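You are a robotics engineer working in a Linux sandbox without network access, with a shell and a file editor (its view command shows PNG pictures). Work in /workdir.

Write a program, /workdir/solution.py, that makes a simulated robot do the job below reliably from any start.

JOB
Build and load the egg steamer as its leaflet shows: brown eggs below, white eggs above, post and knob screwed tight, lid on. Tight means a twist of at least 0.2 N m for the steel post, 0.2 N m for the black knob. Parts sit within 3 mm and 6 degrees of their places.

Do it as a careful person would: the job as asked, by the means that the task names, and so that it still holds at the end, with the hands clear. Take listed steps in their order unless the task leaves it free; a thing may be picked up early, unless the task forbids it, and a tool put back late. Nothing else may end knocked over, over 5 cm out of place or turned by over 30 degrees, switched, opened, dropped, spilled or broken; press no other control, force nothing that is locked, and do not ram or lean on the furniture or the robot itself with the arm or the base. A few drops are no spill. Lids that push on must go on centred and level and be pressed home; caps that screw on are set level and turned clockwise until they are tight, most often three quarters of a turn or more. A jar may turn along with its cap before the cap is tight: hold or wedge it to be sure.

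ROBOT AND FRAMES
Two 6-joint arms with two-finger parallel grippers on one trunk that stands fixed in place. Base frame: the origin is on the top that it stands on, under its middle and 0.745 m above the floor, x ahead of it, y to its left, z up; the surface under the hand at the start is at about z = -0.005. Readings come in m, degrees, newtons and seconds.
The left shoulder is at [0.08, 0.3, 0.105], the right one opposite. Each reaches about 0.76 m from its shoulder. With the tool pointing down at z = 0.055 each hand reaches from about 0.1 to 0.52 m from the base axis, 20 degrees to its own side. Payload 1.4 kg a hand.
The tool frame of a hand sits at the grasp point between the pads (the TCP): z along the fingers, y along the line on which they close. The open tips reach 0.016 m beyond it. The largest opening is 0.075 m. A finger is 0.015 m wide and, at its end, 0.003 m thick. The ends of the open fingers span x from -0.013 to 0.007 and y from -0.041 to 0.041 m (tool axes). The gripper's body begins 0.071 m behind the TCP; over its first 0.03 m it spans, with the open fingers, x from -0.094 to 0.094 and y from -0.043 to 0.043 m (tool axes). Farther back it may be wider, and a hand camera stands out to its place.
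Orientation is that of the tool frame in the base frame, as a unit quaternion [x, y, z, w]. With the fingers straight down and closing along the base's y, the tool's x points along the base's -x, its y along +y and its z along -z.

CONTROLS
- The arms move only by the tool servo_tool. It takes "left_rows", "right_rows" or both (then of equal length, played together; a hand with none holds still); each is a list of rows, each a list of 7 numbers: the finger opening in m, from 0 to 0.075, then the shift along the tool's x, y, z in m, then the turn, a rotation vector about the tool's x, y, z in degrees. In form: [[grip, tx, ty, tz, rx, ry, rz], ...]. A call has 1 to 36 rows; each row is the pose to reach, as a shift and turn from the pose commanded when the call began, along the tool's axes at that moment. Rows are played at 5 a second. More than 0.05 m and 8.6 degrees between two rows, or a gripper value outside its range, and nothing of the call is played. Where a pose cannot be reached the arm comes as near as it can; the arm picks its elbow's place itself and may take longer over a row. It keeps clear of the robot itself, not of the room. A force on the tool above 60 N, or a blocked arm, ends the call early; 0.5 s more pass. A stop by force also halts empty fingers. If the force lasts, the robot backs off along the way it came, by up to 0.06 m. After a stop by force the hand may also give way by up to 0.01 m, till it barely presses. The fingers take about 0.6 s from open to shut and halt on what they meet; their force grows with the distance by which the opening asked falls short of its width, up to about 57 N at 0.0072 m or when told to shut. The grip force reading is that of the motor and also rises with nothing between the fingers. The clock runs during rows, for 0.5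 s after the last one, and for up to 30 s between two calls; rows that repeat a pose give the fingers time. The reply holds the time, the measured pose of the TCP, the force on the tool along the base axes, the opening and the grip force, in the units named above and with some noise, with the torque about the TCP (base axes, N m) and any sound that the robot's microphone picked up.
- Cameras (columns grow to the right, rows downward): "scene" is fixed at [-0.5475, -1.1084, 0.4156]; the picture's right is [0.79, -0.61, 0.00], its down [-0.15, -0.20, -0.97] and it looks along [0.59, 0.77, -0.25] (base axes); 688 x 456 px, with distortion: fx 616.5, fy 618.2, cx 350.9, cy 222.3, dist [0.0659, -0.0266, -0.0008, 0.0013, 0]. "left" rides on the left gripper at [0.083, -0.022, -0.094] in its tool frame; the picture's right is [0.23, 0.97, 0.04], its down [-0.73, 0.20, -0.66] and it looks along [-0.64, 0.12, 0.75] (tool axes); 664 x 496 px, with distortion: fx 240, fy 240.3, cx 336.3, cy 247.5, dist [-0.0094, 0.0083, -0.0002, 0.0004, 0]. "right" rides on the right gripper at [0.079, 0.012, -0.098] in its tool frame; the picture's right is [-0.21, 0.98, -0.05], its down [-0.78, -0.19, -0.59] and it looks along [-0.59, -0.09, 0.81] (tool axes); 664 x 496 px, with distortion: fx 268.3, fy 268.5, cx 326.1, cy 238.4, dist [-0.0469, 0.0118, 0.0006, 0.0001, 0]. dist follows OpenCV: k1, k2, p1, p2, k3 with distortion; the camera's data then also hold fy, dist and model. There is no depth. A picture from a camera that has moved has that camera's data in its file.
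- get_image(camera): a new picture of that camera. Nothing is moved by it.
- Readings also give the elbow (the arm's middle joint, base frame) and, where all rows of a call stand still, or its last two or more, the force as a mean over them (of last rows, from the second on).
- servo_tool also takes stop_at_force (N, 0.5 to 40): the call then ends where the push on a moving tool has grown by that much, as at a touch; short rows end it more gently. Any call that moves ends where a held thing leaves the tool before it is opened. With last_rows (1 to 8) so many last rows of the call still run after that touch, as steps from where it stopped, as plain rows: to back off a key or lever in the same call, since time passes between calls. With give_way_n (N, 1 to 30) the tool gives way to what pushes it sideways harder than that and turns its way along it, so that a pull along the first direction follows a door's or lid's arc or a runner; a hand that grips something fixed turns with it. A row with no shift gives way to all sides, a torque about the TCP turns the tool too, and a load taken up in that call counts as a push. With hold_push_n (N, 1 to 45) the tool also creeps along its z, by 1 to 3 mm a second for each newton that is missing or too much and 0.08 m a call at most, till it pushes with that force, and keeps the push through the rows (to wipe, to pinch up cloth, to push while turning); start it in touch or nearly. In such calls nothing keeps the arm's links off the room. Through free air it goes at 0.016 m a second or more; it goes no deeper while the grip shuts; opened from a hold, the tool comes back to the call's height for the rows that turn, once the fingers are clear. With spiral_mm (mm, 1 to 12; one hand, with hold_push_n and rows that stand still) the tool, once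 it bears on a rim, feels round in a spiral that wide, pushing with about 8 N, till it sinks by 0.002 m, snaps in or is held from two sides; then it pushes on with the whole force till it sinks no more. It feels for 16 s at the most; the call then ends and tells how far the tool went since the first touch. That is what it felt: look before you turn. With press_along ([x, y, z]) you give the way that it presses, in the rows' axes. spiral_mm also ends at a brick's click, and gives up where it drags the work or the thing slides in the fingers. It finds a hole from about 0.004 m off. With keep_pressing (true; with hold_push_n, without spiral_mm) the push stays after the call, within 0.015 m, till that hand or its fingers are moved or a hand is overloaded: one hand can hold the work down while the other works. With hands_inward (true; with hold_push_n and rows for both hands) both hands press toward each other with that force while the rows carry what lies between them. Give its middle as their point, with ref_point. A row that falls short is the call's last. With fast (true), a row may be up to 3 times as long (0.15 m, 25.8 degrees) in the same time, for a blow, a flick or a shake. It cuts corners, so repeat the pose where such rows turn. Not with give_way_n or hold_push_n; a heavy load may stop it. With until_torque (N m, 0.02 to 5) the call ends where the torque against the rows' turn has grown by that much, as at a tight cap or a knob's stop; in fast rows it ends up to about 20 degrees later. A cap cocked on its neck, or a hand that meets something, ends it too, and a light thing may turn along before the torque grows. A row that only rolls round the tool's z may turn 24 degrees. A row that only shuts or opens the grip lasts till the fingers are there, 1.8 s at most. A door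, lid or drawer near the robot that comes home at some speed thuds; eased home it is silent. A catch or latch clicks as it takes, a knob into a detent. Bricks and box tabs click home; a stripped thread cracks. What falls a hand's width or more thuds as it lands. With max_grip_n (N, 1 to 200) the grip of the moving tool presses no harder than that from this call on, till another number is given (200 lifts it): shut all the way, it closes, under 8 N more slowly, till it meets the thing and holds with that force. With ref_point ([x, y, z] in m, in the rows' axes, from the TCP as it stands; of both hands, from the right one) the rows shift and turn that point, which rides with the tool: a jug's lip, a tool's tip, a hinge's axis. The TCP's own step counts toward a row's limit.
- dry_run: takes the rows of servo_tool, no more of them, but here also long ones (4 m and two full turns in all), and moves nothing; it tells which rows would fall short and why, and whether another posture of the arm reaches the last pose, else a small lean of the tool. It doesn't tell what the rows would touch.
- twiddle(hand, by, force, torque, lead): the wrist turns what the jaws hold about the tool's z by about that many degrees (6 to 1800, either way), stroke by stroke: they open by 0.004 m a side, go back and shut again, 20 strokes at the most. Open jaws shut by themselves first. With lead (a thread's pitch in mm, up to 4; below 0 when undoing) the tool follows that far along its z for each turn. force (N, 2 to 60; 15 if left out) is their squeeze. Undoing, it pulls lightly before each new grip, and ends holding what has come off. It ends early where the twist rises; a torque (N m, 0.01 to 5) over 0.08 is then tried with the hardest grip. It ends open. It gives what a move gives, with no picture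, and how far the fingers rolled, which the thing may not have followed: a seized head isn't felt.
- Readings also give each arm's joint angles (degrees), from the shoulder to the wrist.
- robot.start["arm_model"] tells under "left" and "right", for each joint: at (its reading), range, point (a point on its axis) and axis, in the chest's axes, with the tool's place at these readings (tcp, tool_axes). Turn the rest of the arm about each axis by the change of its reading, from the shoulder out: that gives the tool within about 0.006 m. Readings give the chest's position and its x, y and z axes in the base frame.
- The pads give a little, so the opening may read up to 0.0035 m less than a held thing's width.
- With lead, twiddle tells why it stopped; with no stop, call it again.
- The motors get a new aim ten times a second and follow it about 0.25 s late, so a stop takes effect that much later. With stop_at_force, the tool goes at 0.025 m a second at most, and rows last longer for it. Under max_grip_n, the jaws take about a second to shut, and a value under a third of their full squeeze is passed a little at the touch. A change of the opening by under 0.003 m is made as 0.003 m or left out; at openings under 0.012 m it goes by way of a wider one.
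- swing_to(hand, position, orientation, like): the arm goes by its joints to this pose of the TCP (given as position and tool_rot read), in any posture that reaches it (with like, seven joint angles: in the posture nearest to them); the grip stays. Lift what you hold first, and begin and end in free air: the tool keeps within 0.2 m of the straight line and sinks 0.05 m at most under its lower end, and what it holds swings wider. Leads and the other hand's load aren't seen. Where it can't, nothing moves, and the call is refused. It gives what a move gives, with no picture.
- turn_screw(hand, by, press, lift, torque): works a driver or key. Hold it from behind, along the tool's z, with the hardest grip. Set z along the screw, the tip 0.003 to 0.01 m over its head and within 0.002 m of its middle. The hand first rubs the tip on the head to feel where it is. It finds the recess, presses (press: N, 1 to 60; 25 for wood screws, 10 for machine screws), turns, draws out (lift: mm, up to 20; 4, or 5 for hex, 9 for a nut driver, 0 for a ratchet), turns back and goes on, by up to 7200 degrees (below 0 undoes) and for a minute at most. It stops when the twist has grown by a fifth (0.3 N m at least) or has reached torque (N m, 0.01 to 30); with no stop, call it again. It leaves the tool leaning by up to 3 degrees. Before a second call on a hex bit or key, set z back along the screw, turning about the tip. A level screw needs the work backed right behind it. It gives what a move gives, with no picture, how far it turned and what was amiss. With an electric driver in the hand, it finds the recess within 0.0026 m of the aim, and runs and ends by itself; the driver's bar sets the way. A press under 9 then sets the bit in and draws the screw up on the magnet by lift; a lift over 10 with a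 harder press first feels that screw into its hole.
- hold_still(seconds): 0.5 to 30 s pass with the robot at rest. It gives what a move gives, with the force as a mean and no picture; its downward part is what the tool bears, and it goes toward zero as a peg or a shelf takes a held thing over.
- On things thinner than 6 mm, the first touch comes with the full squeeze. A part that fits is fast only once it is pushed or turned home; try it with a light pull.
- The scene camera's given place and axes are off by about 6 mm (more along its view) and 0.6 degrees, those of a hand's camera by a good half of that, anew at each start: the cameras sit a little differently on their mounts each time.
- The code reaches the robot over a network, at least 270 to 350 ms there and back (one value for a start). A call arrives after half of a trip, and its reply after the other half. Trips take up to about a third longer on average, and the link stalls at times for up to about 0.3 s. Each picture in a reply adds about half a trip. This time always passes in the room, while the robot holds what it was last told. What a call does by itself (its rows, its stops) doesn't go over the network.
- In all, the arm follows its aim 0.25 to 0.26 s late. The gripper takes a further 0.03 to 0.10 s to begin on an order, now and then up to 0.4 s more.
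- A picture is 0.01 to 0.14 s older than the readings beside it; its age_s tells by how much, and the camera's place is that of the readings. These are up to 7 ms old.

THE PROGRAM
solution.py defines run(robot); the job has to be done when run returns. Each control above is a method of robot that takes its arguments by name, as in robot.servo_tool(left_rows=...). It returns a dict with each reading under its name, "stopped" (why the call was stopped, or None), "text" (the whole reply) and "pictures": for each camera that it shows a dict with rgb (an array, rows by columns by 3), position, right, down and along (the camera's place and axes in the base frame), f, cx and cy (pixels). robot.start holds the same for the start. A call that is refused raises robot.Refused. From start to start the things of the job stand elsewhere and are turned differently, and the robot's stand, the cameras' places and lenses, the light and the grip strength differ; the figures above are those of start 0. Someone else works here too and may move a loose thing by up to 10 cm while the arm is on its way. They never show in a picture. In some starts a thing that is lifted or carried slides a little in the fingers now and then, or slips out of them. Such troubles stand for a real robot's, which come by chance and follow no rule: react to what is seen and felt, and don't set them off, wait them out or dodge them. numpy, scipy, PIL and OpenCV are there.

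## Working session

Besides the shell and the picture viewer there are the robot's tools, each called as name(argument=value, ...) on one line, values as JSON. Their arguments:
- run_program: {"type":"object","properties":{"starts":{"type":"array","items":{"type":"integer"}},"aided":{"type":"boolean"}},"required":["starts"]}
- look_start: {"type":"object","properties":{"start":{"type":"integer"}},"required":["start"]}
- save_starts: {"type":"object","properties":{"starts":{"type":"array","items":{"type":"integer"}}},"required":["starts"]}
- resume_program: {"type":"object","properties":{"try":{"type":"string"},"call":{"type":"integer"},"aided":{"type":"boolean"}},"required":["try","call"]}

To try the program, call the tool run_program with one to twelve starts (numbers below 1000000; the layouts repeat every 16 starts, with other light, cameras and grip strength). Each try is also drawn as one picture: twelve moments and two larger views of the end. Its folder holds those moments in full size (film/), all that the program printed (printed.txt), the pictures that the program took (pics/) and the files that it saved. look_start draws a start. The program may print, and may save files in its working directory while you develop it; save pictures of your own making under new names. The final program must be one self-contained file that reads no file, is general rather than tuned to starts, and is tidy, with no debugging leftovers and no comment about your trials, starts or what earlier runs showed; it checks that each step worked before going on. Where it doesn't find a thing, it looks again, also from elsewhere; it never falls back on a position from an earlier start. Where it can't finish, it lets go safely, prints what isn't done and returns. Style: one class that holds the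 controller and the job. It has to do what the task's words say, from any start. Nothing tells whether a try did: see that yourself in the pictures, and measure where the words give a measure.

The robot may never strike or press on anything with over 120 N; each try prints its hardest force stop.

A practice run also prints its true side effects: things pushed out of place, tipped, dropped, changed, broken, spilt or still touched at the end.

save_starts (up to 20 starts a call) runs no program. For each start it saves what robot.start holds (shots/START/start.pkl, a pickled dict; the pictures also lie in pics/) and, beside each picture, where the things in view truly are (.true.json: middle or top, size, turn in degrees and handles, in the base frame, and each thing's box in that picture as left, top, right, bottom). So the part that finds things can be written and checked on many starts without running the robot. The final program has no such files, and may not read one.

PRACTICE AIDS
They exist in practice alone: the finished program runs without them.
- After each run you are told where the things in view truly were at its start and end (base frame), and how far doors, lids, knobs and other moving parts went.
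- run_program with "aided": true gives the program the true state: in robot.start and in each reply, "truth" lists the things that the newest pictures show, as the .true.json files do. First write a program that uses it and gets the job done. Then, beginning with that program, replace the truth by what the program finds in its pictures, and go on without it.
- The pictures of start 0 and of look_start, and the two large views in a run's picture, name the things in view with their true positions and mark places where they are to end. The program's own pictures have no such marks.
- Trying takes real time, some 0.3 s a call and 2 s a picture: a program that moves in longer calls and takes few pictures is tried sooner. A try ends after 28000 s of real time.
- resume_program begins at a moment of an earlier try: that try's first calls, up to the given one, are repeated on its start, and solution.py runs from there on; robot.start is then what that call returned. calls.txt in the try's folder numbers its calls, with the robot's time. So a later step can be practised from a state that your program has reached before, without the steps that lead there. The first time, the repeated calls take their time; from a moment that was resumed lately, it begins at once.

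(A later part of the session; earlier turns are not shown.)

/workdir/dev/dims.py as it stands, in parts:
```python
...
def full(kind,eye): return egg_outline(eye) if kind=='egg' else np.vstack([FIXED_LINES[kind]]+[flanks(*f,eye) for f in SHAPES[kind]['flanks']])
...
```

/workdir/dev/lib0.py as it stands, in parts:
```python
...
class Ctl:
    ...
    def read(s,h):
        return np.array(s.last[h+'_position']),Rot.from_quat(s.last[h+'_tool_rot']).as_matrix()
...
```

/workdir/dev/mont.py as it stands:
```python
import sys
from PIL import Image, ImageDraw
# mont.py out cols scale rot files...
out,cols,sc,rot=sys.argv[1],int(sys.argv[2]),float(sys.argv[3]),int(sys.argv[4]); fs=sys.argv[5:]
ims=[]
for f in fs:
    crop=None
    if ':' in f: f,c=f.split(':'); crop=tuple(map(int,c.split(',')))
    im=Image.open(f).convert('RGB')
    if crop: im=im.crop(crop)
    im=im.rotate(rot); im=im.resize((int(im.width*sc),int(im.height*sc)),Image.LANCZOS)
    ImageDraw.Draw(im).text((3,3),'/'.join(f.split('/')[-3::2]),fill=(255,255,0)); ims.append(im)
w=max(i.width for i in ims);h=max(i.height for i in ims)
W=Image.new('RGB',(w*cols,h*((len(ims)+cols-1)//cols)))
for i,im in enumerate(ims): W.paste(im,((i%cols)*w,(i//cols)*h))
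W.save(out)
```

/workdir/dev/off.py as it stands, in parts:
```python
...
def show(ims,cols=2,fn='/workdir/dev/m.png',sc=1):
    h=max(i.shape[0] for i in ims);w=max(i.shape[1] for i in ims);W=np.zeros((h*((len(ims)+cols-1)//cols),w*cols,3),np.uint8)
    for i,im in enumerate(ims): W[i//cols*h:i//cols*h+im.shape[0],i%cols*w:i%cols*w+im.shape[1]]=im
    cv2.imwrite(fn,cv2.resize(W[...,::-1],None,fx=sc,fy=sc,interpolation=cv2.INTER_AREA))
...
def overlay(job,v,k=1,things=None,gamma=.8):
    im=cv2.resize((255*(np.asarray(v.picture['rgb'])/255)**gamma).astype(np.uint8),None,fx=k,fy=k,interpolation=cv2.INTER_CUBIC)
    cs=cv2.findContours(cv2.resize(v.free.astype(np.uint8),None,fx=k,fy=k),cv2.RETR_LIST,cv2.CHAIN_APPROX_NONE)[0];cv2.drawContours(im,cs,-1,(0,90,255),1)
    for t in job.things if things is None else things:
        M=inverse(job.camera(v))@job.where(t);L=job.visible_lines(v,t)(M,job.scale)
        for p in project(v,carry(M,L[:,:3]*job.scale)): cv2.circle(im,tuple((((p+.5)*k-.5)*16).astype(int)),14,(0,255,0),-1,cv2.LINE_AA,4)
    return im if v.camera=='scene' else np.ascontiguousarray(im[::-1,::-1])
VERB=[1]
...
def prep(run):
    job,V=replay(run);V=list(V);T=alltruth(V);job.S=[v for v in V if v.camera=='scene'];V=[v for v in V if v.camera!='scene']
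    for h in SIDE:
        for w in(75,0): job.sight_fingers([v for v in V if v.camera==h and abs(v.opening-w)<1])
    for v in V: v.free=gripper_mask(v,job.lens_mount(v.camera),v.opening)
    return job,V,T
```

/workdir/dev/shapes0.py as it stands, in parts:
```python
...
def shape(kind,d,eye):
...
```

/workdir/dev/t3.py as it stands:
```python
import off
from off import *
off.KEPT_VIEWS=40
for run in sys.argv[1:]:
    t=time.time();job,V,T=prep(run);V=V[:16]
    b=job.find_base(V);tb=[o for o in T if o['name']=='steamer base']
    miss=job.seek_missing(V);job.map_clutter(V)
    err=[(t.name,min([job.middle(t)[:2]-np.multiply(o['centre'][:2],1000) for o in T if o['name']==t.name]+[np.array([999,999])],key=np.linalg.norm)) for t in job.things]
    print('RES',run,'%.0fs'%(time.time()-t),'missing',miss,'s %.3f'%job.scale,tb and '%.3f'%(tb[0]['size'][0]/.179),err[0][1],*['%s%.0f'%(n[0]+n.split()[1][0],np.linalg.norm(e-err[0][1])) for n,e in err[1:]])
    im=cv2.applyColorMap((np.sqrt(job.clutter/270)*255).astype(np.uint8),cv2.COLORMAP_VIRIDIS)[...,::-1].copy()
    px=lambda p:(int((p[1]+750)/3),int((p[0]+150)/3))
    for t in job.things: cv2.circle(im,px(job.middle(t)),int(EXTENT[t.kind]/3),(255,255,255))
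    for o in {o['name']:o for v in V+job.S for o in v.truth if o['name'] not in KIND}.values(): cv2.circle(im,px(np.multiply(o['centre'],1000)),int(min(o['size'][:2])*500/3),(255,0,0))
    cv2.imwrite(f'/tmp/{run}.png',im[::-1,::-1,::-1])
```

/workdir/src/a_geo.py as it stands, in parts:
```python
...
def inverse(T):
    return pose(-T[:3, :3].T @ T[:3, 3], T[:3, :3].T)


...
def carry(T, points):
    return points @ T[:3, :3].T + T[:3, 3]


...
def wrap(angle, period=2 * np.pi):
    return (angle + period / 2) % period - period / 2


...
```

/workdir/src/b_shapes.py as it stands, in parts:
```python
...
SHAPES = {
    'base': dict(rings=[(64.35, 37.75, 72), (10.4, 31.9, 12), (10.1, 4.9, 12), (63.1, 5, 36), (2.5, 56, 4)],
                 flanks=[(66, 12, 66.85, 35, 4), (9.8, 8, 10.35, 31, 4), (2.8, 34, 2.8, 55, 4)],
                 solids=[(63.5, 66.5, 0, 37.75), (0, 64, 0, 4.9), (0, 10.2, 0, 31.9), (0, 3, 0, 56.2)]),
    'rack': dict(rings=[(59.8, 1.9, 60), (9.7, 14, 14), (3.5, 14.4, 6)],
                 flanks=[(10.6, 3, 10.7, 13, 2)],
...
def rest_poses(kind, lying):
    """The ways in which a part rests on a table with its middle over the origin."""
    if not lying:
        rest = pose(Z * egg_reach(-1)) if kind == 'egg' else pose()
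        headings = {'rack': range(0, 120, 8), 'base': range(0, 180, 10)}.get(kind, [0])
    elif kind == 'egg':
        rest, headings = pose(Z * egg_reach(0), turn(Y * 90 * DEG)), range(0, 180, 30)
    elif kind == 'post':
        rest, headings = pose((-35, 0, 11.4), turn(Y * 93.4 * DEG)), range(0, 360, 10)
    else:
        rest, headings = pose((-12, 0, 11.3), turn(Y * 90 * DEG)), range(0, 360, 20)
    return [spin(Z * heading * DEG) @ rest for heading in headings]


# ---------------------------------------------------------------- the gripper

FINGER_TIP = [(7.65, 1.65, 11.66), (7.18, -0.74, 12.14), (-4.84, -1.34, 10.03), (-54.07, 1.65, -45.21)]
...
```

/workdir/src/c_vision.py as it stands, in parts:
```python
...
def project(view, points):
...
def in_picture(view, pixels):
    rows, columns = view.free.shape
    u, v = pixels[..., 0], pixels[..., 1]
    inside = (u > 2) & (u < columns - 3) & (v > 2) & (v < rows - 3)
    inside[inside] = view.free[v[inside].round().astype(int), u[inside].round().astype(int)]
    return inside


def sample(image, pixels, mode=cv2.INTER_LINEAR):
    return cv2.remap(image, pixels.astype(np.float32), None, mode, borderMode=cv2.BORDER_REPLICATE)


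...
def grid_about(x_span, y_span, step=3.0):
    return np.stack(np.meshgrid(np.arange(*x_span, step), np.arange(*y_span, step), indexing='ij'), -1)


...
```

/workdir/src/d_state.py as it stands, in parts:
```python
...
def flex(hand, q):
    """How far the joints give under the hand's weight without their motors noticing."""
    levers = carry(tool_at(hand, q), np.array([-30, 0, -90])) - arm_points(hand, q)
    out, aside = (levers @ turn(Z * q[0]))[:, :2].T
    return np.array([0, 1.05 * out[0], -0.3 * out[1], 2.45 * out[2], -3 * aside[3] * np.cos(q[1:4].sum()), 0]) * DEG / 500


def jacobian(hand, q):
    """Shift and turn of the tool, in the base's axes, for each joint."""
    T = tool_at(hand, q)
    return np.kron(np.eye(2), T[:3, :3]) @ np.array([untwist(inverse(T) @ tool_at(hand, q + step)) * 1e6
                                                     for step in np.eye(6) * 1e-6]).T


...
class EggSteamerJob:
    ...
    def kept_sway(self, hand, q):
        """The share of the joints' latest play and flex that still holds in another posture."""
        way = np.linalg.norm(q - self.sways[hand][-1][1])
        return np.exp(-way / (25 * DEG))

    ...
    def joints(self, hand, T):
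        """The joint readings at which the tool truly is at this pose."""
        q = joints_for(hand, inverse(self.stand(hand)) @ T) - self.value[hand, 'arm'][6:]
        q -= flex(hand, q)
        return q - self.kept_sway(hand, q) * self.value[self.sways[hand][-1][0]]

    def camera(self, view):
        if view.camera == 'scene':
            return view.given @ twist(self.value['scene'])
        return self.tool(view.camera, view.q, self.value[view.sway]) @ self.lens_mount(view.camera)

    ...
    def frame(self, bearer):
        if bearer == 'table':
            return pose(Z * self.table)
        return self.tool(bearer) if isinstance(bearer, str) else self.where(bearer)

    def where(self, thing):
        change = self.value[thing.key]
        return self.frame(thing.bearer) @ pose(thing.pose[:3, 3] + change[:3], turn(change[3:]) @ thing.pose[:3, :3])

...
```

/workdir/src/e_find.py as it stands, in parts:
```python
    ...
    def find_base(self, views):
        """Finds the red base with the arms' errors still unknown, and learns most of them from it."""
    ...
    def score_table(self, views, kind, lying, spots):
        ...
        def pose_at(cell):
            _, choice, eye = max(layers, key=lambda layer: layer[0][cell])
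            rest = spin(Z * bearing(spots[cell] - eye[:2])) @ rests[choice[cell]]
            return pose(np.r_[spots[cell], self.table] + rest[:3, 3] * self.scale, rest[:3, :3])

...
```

View /workdir/dev/m.png

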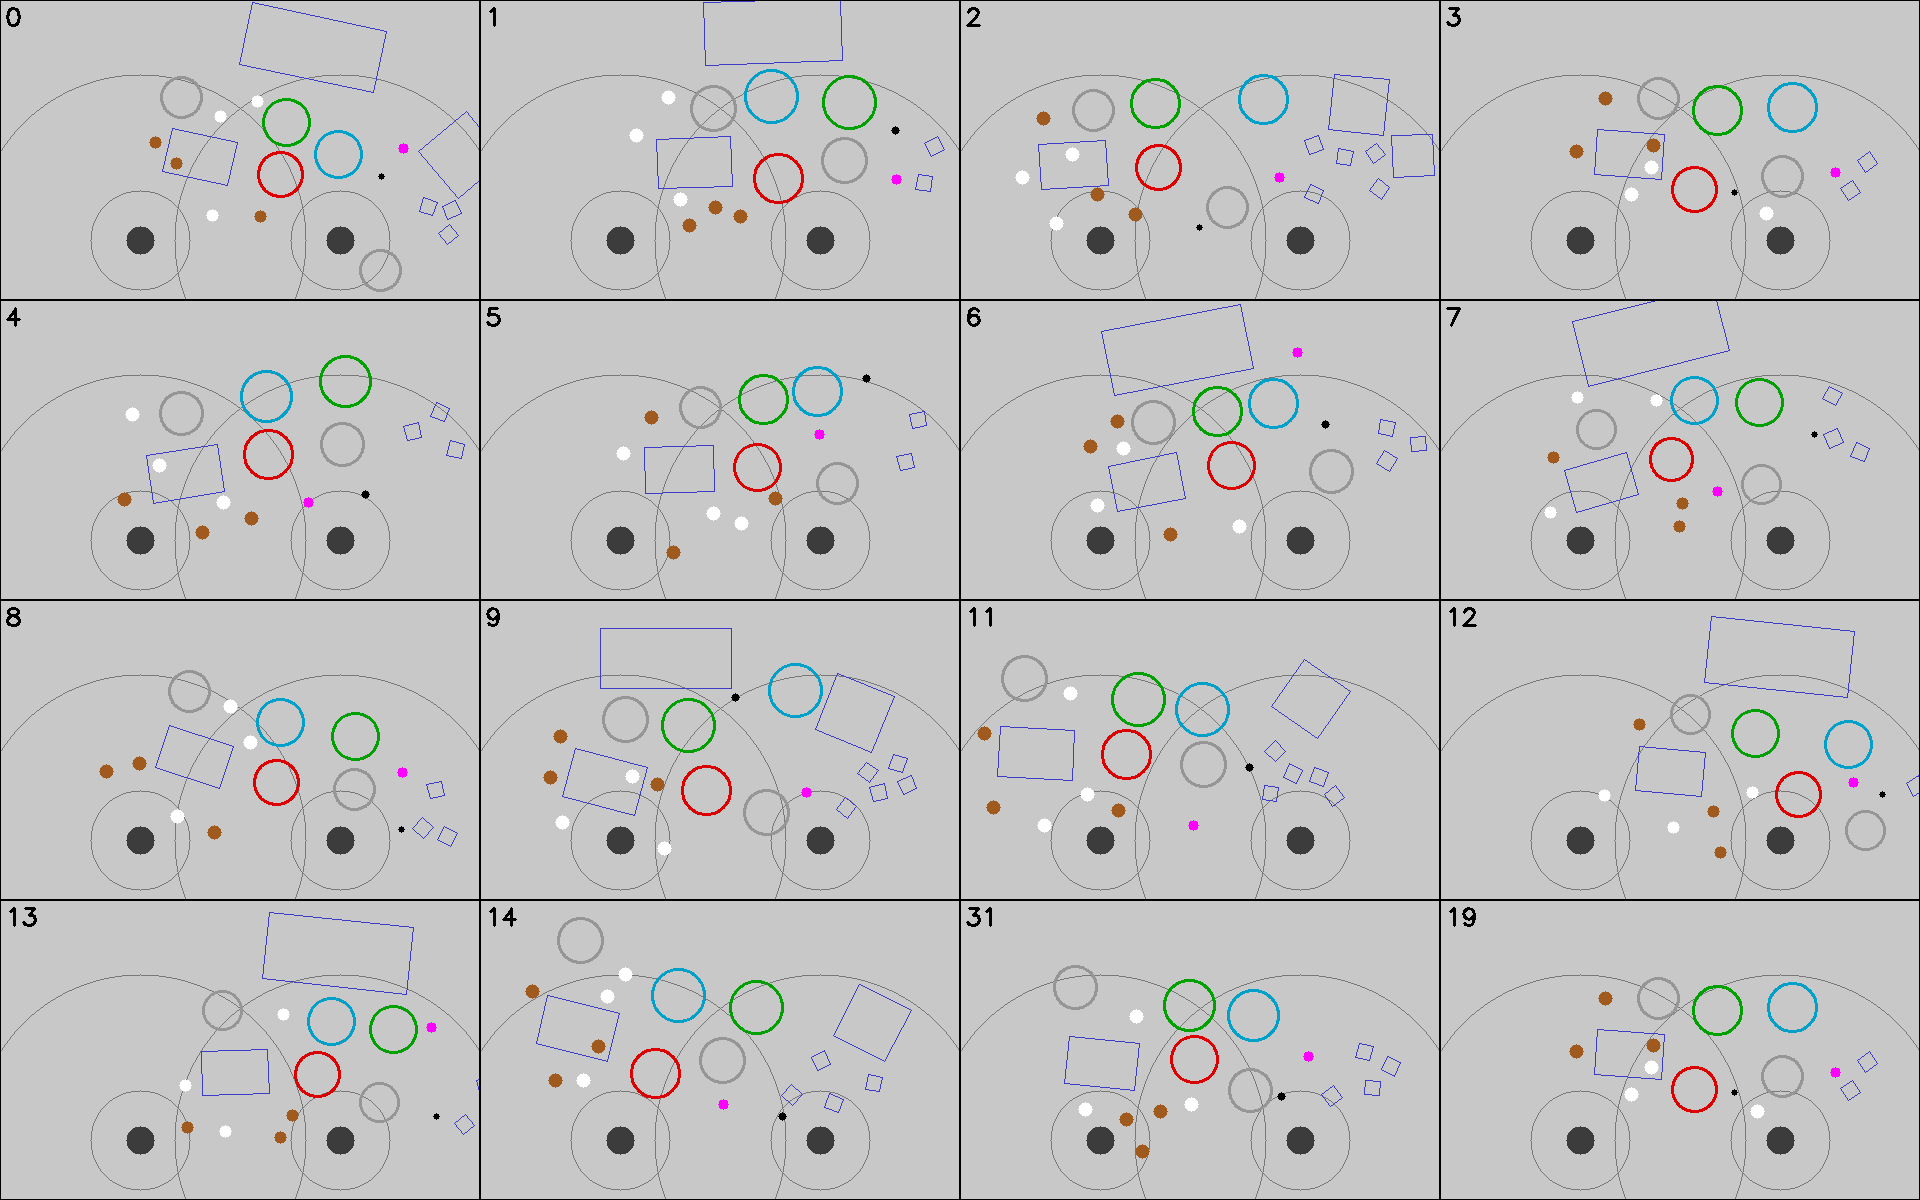

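```bash
cd /workdir/dev; export OMP_NUM_THREADS=1 OPENBLAS_NUM_THREADS=1; cat > ped.py <<'E'
import off
from off import *
off.KEPT_VIEWS=40;VERB[0]=0
job,V,T=prep('009_start3');V=V[:16];b=job.find_base(V)
def ortho(v,xs,ys,z,step):
    g=grid_about(xs,ys,step);P=np.dstack([g,np.full(g.shape[:2],z)])
    im=sample(np.asarray(v.picture['rgb']),project(v,carry(inverse(job.camera(v)),P)),cv2.INTER_CUBIC)
    im=(255*(im/255)**.5).astype(np.uint8)
    im[(np.abs(wrap(g[...,0],50))<step/2)&(np.abs(wrap(g[...,1],10))<step)]=(255,255,0);im[(np.abs(wrap(g[...,1],50))<step/2)&(np.abs(wrap(g[...,0],10))<step)]=(255,255,0)
    return im[::-1,::-1]
ims=[overlay(job,v,1,gamma=.5) for v in V if in_picture(v,project(v,carry(inverse(job.camera(v)),np.array([[100,300,0],[100,-300,0],[0,0,0.]])))).any()]
print(len(ims))
show(ims[:6],3)
E
python3 ped.py
```

```text
6
```

View /workdir/dev/m.png

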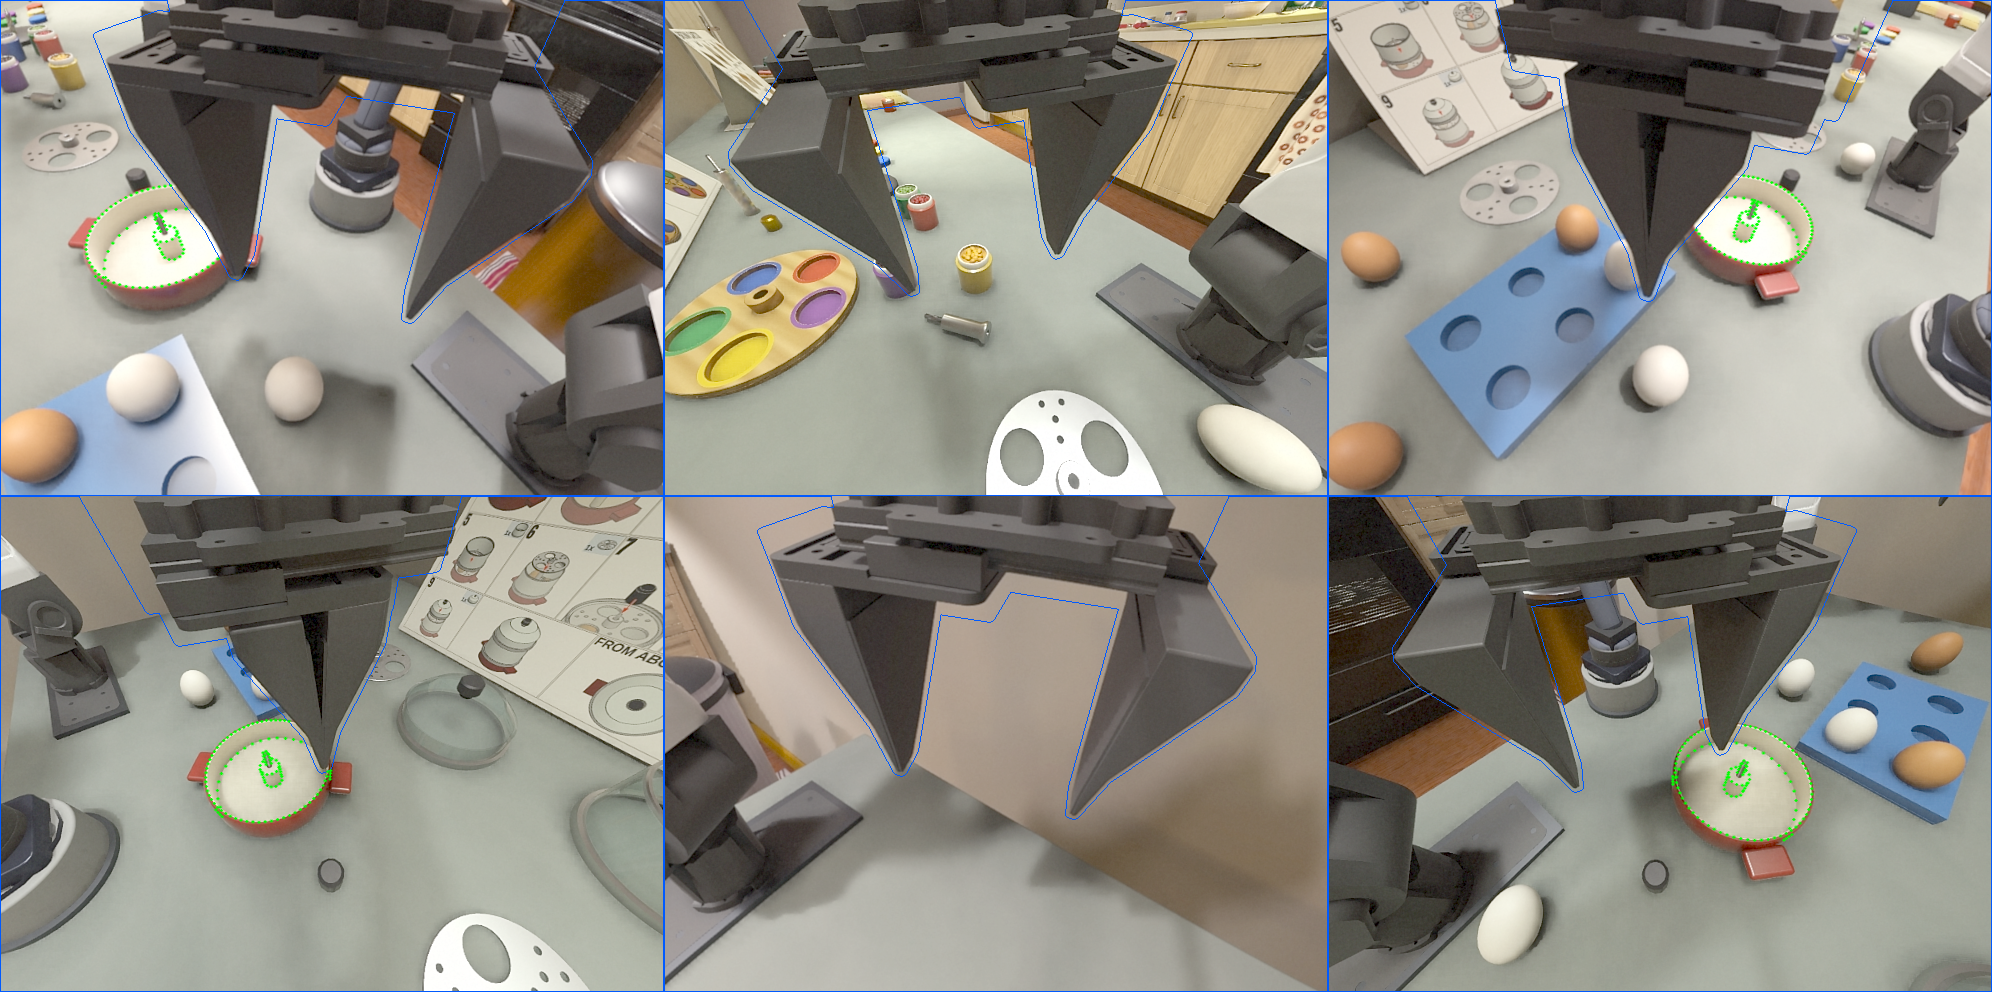

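```bash
cd /workdir/dev; export OMP_NUM_THREADS=1 OPENBLAS_NUM_THREADS=1; cat >> ped.py <<'E'
W=[v for v in V if in_picture(v,project(v,carry(inverse(job.camera(v)),np.array([[100,300,0],[100,-300,0],[0,0,0.]])))).any()]
B=job.where(b)[:3,3];print(B,job.scale,job.table,[o for o in T if o['name']=='steamer base'])
ims=[ortho(W[0],(-150,150),(-100,350),job.table,.7),ortho(W[5],(-100,200),(-400,50),job.table,.7),ortho(W[1],(-100,200),(-600,-150),job.table,.7)]
for z in (30,):
  for i in (2,3,5): ims.append(ortho(W[i],(B[0]-70,B[0]+70),(B[1]-105,B[1]+105),job.table+z,.33))
show(ims,3)
E
python3 ped.py; ls ../runs/005_start15/pics | head -40
```

```text
6
[215.24 -38.87  -5.85] 1.0044714861404747 -5.851837189660055 [{'name': 'steamer base', 'centre': [0.212, -0.042, 0.022], 'size': [0.181, 0.135, 0.058], 'yaw': -42.0, 'tilt': 0, 'foot_top_z': [-0.006, 0.051]}]
000_left.json
000_left.png
000_right.json
000_right.png
000_scene.json
000_scene.png
003_right.json
003_right.png
006_right.json
006_right.png
008_right.json
008_right.png
011_right.json
011_right.png
013_right.json
013_right.png
016_right.json
016_right.png
018_right.json
018_right.png
021_right.json
021_right.png
023_right.json
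023_right.png
025_right.json
025_right.png
029_right.json
029_right.png
031_right.json
031_right.png
034_right.json
034_right.png
036_right.json
036_right.png
038_right.json
038_right.png
041_right.json
041_right.png
043_right.json
043_right.png
```

View /workdir/dev/m.png

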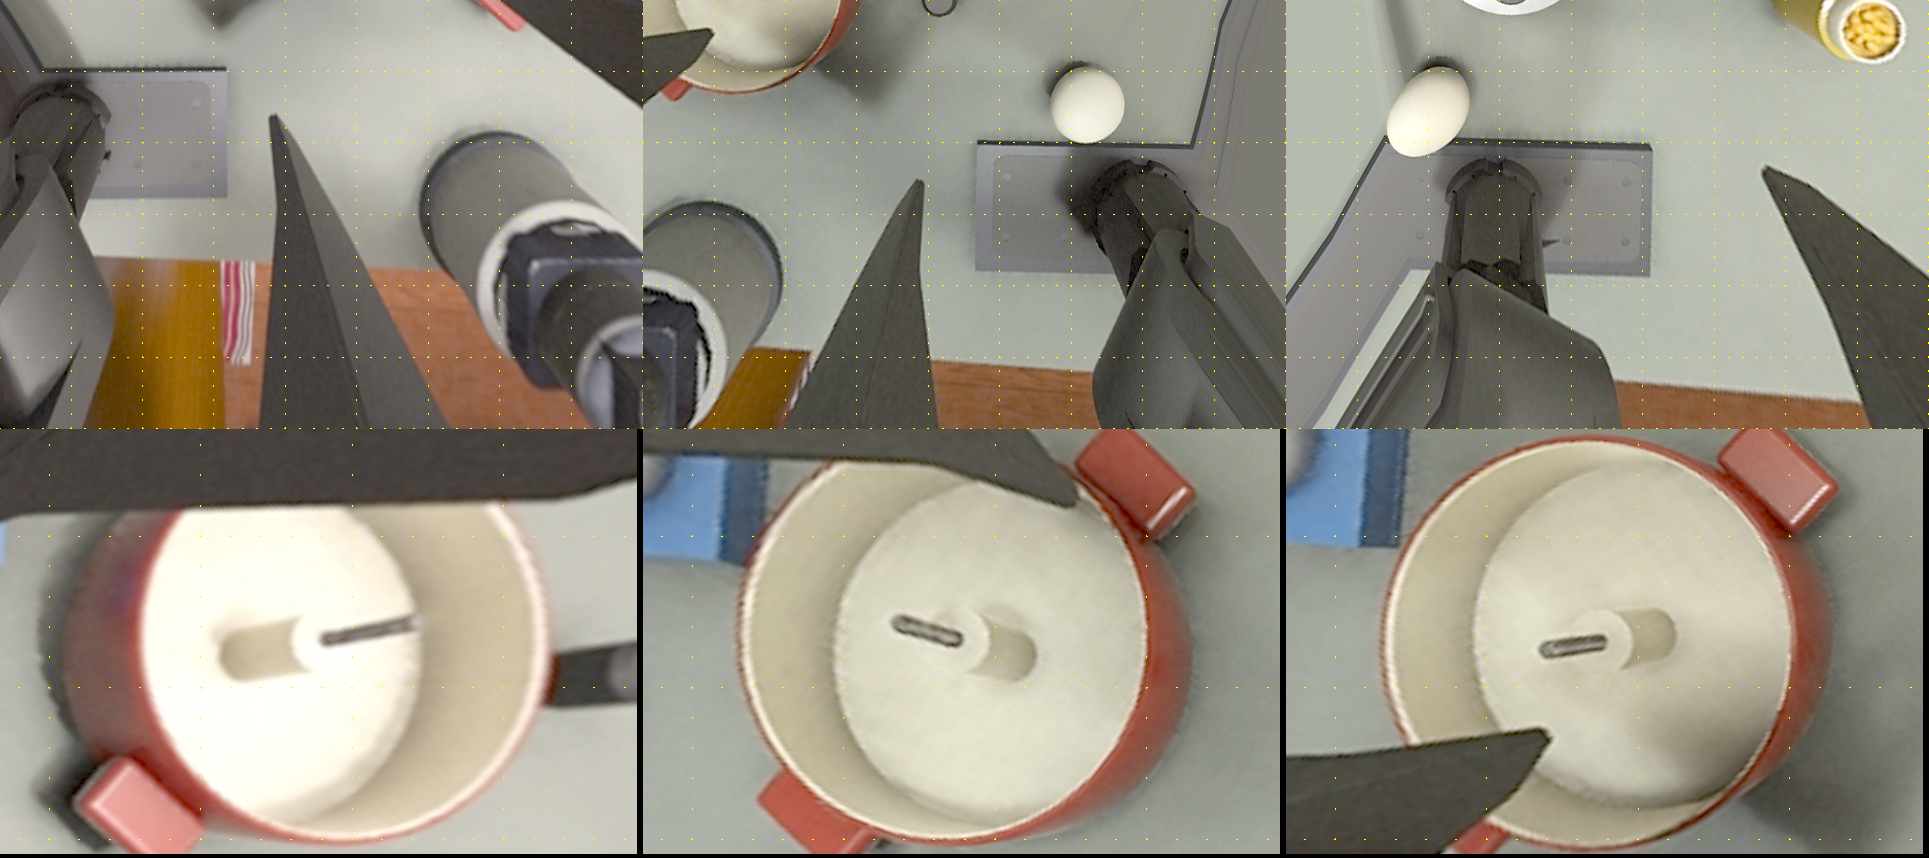

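```bash
cd /workdir; cp -r src src_ctx1; cat > src/a_geo.py <<'E'
"""Builds and loads the egg steamer. Lengths are in mm and angles in radians unless named otherwise."""
import itertools
from types import SimpleNamespace

import cv2
import numpy as np
from scipy import ndimage
from scipy.spatial.transform import Rotation

DEG = np.pi / 180
X, Y, Z = np.eye(3)
SIDE = {'left': 1, 'right': -1}
OTHER = {'left': 'right', 'right': 'left'}


# ---------------------------------------------------------------- poses and arm geometry

def unit(v):
    return v / (np.linalg.norm(v, axis=-1, keepdims=True) + 1e-12)


def turn(vector):
    return cv2.Rodrigues(np.asarray(vector, float))[0]


def pose(place=(0, 0, 0), axes=np.eye(3)):
    T = np.zeros(np.shape(place)[:-1] + (4, 4))
    T[..., :3, :3], T[..., :3, 3], T[..., 3, 3] = axes, place, 1
    return T


def about(axis, angles):
    """Poses that turn about an axis through the origin."""
    x, y, z = axis
    K, angles = np.array([[0, -z, y, 0], [z, 0, -x, 0], [-y, x, 0, 0], [0] * 4]), np.asarray(angles)[..., None, None]
    return np.eye(4) + np.sin(angles) * K + (1 - np.cos(angles)) * (K @ K)


def inverse(T):
    return np.linalg.inv(T)


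def swung(T, place, angles):
    """A pose turned about the plumb line through a place."""
    return pose(place) @ about(Z, angles) @ pose(-place) @ T


def raised(T, heights):
    return pose(np.multiply.outer(heights, Z)) @ T


def twist(v):
    return pose(v[:3], turn(v[3:6]))


def untwist(T):
    return np.r_[T[:3, 3], Rotation.from_matrix(T[:3, :3]).as_rotvec()]


def carry(T, points):
    return points @ np.swapaxes(T[..., :3, :3], -1, -2) + (T[..., None, :3, 3] if points.ndim > 1 else T[..., :3, 3])


def bearing(v):
    return np.arctan2(v[..., 1], v[..., 0])


def level(v):
    """Length of a vector's level part."""
    return np.hypot(v[..., 0], v[..., 1])


def wrap(angle, period=2 * np.pi):
    return (angle + period / 2) % period - period / 2


def tilt(T):
    return np.arccos(np.clip(T[2, 2], -1, 1))


def apart(A, B):
    return level(A[:3, 3] - B[:3, 3])


SHOULDER = {hand: np.array([60., 300 * side, 105]) for hand, side in SIDE.items()}
LINKS = SHOULDER_LINK, UPPER_ARM, FOREARM, WRIST_LINK = 20, 264, 252.2, 74
ELBOW_BEND = 13.77 * DEG
WRIST_TO_TOOL = np.array([44, 0, 166.3])
JOINT_LOW = np.array([-148, -88, 20, -88, -88, -118]) * DEG
JOINT_HIGH = np.array([148, 118, 175, 88, 88, 118]) * DEG
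FINGERS_DOWN = pose(axes=np.diag([-1., 1, -1]))


def arm_points(hand, q):
    """Shoulder, elbow and the two wrist joints."""
    slopes = np.cumsum(q[..., :4] * [0, 1, 1, 1], -1) + [np.pi / 2, 0, -ELBOW_BEND, 0]
    out, up = np.cumsum(LINKS * np.sin(slopes), -1), np.cumsum(LINKS * np.cos(slopes), -1)
    return SHOULDER[hand] + np.stack([out * np.cos(q[..., :1]), out * np.sin(q[..., :1]), up], -1)


def tool_at(hand, q):
    wrist = about(Z, q[..., 0]) @ about(Y, q[..., 1:4].sum(-1)) @ about(X, q[..., 4]) @ about(Z, q[..., 5])
    return pose(arm_points(hand, q)[..., 3, :] + carry(wrist, WRIST_TO_TOOL), wrist[..., :3, :3])


def joints_for(hand, T):
    """Elbow-up joint angles for a tool pose; beyond the reach the elbow comes out straight."""
    wrist = carry(T, -WRIST_TO_TOOL) - SHOULDER[hand]
    M = about(Z, -bearing(wrist)) @ T
    slope = np.arctan2(M[..., 0, 2], M[..., 2, 2]) % (2 * np.pi)
    out, up = level(wrist) - SHOULDER_LINK - WRIST_LINK * np.sin(slope), wrist[..., 2] - WRIST_LINK * np.cos(slope)
    bend = np.arccos(np.clip((out ** 2 + up ** 2 - UPPER_ARM ** 2 - FOREARM ** 2) / (2 * UPPER_ARM * FOREARM), -1, 1))
    lift = np.arctan2(out, up) - np.arctan2(FOREARM * np.sin(bend), UPPER_ARM + FOREARM * np.cos(bend))
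    return np.stack([bearing(wrist), lift, bend + ELBOW_BEND, slope - lift - bend - ELBOW_BEND,
                     -np.arcsin(np.clip(M[..., 1, 2], -1, 1)), np.arctan2(M[..., 1, 0], M[..., 1, 1])], -1)


def leeway(q):
    """Degrees left to the nearest joint limit."""
    return np.minimum(q - JOINT_LOW, JOINT_HIGH - q).min(-1) / DEG


def posture(hand, inward, reach, height, yaw, lean):
    """Joint angles from polar figures about the shoulder, with the angles in degrees."""
    way = -SIDE[hand] * DEG
    return joints_for(hand, pose(SHOULDER[hand] * [1, 1, 0]) @ about(Z, inward * way) @ pose((reach, 0, height))
                      @ about(Z, yaw * way) @ about(Y, -lean * DEG) @ FINGERS_DOWN)
E
python3 - <<'E'
import re
p='/workdir/src/b_shapes.py';s=open(p).read()
s=s.replace("return [spin(Z * heading * DEG) @ rest for heading in headings]","return about(Z, np.multiply(headings, DEG)) @ rest")
s=s.replace("headings = {'rack': range(0, 120, 8), 'base': range(0, 180, 10)}.get(kind, [0])","headings = range(0, 120, 8) if kind == 'rack' else [0]")
s=s.replace('''# ---------------------------------------------------------------- the gripper
''','''def box_gap(*excesses):
    """Signed distance to a box from how far a point lies beyond it along each axis."""
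    excesses = np.array(excesses)
    return np.sqrt((np.maximum(excesses, 0) ** 2).sum(0)) + np.minimum(excesses.max(0), 0)


def rod_gap(points, a, b, radius):
    along = np.clip(((points - a) * (b - a)).sum(-1) / ((b - a) ** 2).sum(-1), 0, 1)
    return np.linalg.norm(points - a - along[..., None] * (b - a), axis=-1) - radius


def part_gap(kind, points):
    """Signed distance to a part, in its own frame."""
    (x, y, z), r = points.T, level(points)
    if kind == 'egg':
        return np.hypot(r, np.maximum(np.abs(z) - 6, 0)) - 20.8
    inner, outer, low, high = np.array(SHAPES[kind]['solids'] + SHAPES[kind].get('glass', [])).T[:, :, None]
    gaps = box_gap(np.maximum(np.where(inner, inner, -99) - r, r - outer), np.maximum(low - z, z - high)).min(0)
    if kind == 'base':
        return np.minimum(gaps, box_gap(np.abs(np.abs(x) - 78) - 12, np.abs(y) - 19, np.abs(z - 24) - 5))
    return gaps


# ---------------------------------------------------------------- the gripper
''')
s+='''

def gripper_balls(hand, opening, lens):
    """Balls (x, y, z, radius) that fill the fingers, the gripper's body and its camera."""
    balls = [(x, 1.5, z, 1.5) for x, z in ((0, 14.5), (4.3, 12.8), (-4, 11))]
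    for z in (8, 3, -3, -10, -18, -27, -38, -52):
        radius = np.interp(z, [-55, -15, 16], [11.5, 3.1, 1.5])
        front, back = 8 - radius, np.interp(z, [-55, -35, 10], [-84, -46, -6]) + 1.3 * radius
        balls += [(x, radius, z, radius) for x in np.linspace(back, front, 4)]
    balls += [(x, 12, -72, 13) for x in (-82, -44, -7)]
    half = np.vstack([np.add(balls, [0, opening / 2, 0, 0]),
                      [(x, y, -86, 17) for x in (-76, -54, -32, -10) for y in (9, 28)]])
    return np.vstack([half, half * [1, -1, 1, 1], [(-44, 0, z, 36) for z in (-115, -140, -166)],
                      [(*lens + [6, 0, -8], 22), (45, lens[1] / 2, -115, 14), (15, 0, -120, 14)]])
'''
s=s.replace("def gripper_balls(hand, opening, lens)","def gripper_balls(opening, lens)")
open(p,'w').write(s)
p='/workdir/src/d_state.py';s=open(p).read()
a=s.index("    levers = carry(tool_at");b=s.index("def jacobian")
s=s[:a]+'''    levers = carry(tool_at(hand, q), np.array([-30, 0, -90]))[..., None, :] - arm_points(hand, q)
    out, aside, _ = np.moveaxis(levers @ about(Z, q[..., 0])[..., :3, :3], (-1, -2), (0, 1))
    return np.stack([0 * out[0], 1.05 * out[0], -0.3 * out[1], 2.45 * out[2],
                     -3 * aside[3] * np.cos(q[..., 1:4].sum(-1)), 0 * out[0]], -1) * DEG / 500


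'''+s[b:]
s=s.replace("way = np.linalg.norm(q - self.sways[hand][-1][1])","way = np.linalg.norm(q - self.sways[hand][-1][1], axis=-1, keepdims=True)")
open(p,'w').write(s)
p='/workdir/src/e_find.py';s=open(p).read()
s=s.replace("spin(Z * bearing(spots[cell] - eye[:2]))","about(Z, bearing(spots[cell] - eye[:2]))")
open(p,'w').write(s)
E
grep -n "spin(" src/*.py; cd dev; export OMP_NUM_THREADS=1 OPENBLAS_NUM_THREADS=1; python3 t3.py 009_start3; python3 mont.py m.png 2 3 0 ../start0/pics/000_scene.png:180,40,400,260 ../start0/pics/000_scene.png:310,40,560,330
```

```text
egg rack 0.95[ 252 -306] 0.95[483  69] 0.27[ 453 -111] 0.24[ 411 -672] 0.23[471 105]
glass collar 0.75[ 459 -336] 0.42[ 453 -114] 0.23[ 621 -126] 0.21[-132  -84]
brown egg 1.02[324 312] 1.00[483 225] 0.93[327 315]L 0.76[351  81] 0.76[492 225]L 0.66[ 375 -567]L 0.53[ 210 -660]L 0.48[ 210 -654] 0.46[ 288 -549]L 0.26[-69  39] 0.24[ 285 -546]
glass lid 0.81[ 450 -111] 0.33[ 648 -213] 0.08[660  -3] 0.06[ 432 -579]
white egg 1.01[279  87] 0.95[198 147] 0.81[282  81]L 0.66[198 150]L 0.49[ 138 -258]L 0.45[ 141 -255] 0.45[ 522 -285]L 0.44[600 -24]L 0.44[684  21]L 0.33[600 -21] 0.32[633  42] 0.32[ 492 -402]
black knob 0.98[ 204 -162] 0.48[ 204 -162]L 0.45[ 246 -438]L 0.43[ 306 -594] 0.32[ 243 -435] 0.30[282 153]L 0.30[288 222]L 0.07[528 -90]
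steel post 0.75[ 261 -459]L 0.42[597  42]L 0.39[ 579 -249]L 0.35[612 111] 0.33[ 606 -162] 0.29[621   0] 0.26[ 222 -510]L 0.24[ 198 -501]
RES 009_start3 36s missing ['white egg'] s 1.003 1.011 [0.83 1.3 ] er0 er1 gc1 be2 be2 be1 gl1 we1 we1 bk0 sp6
```

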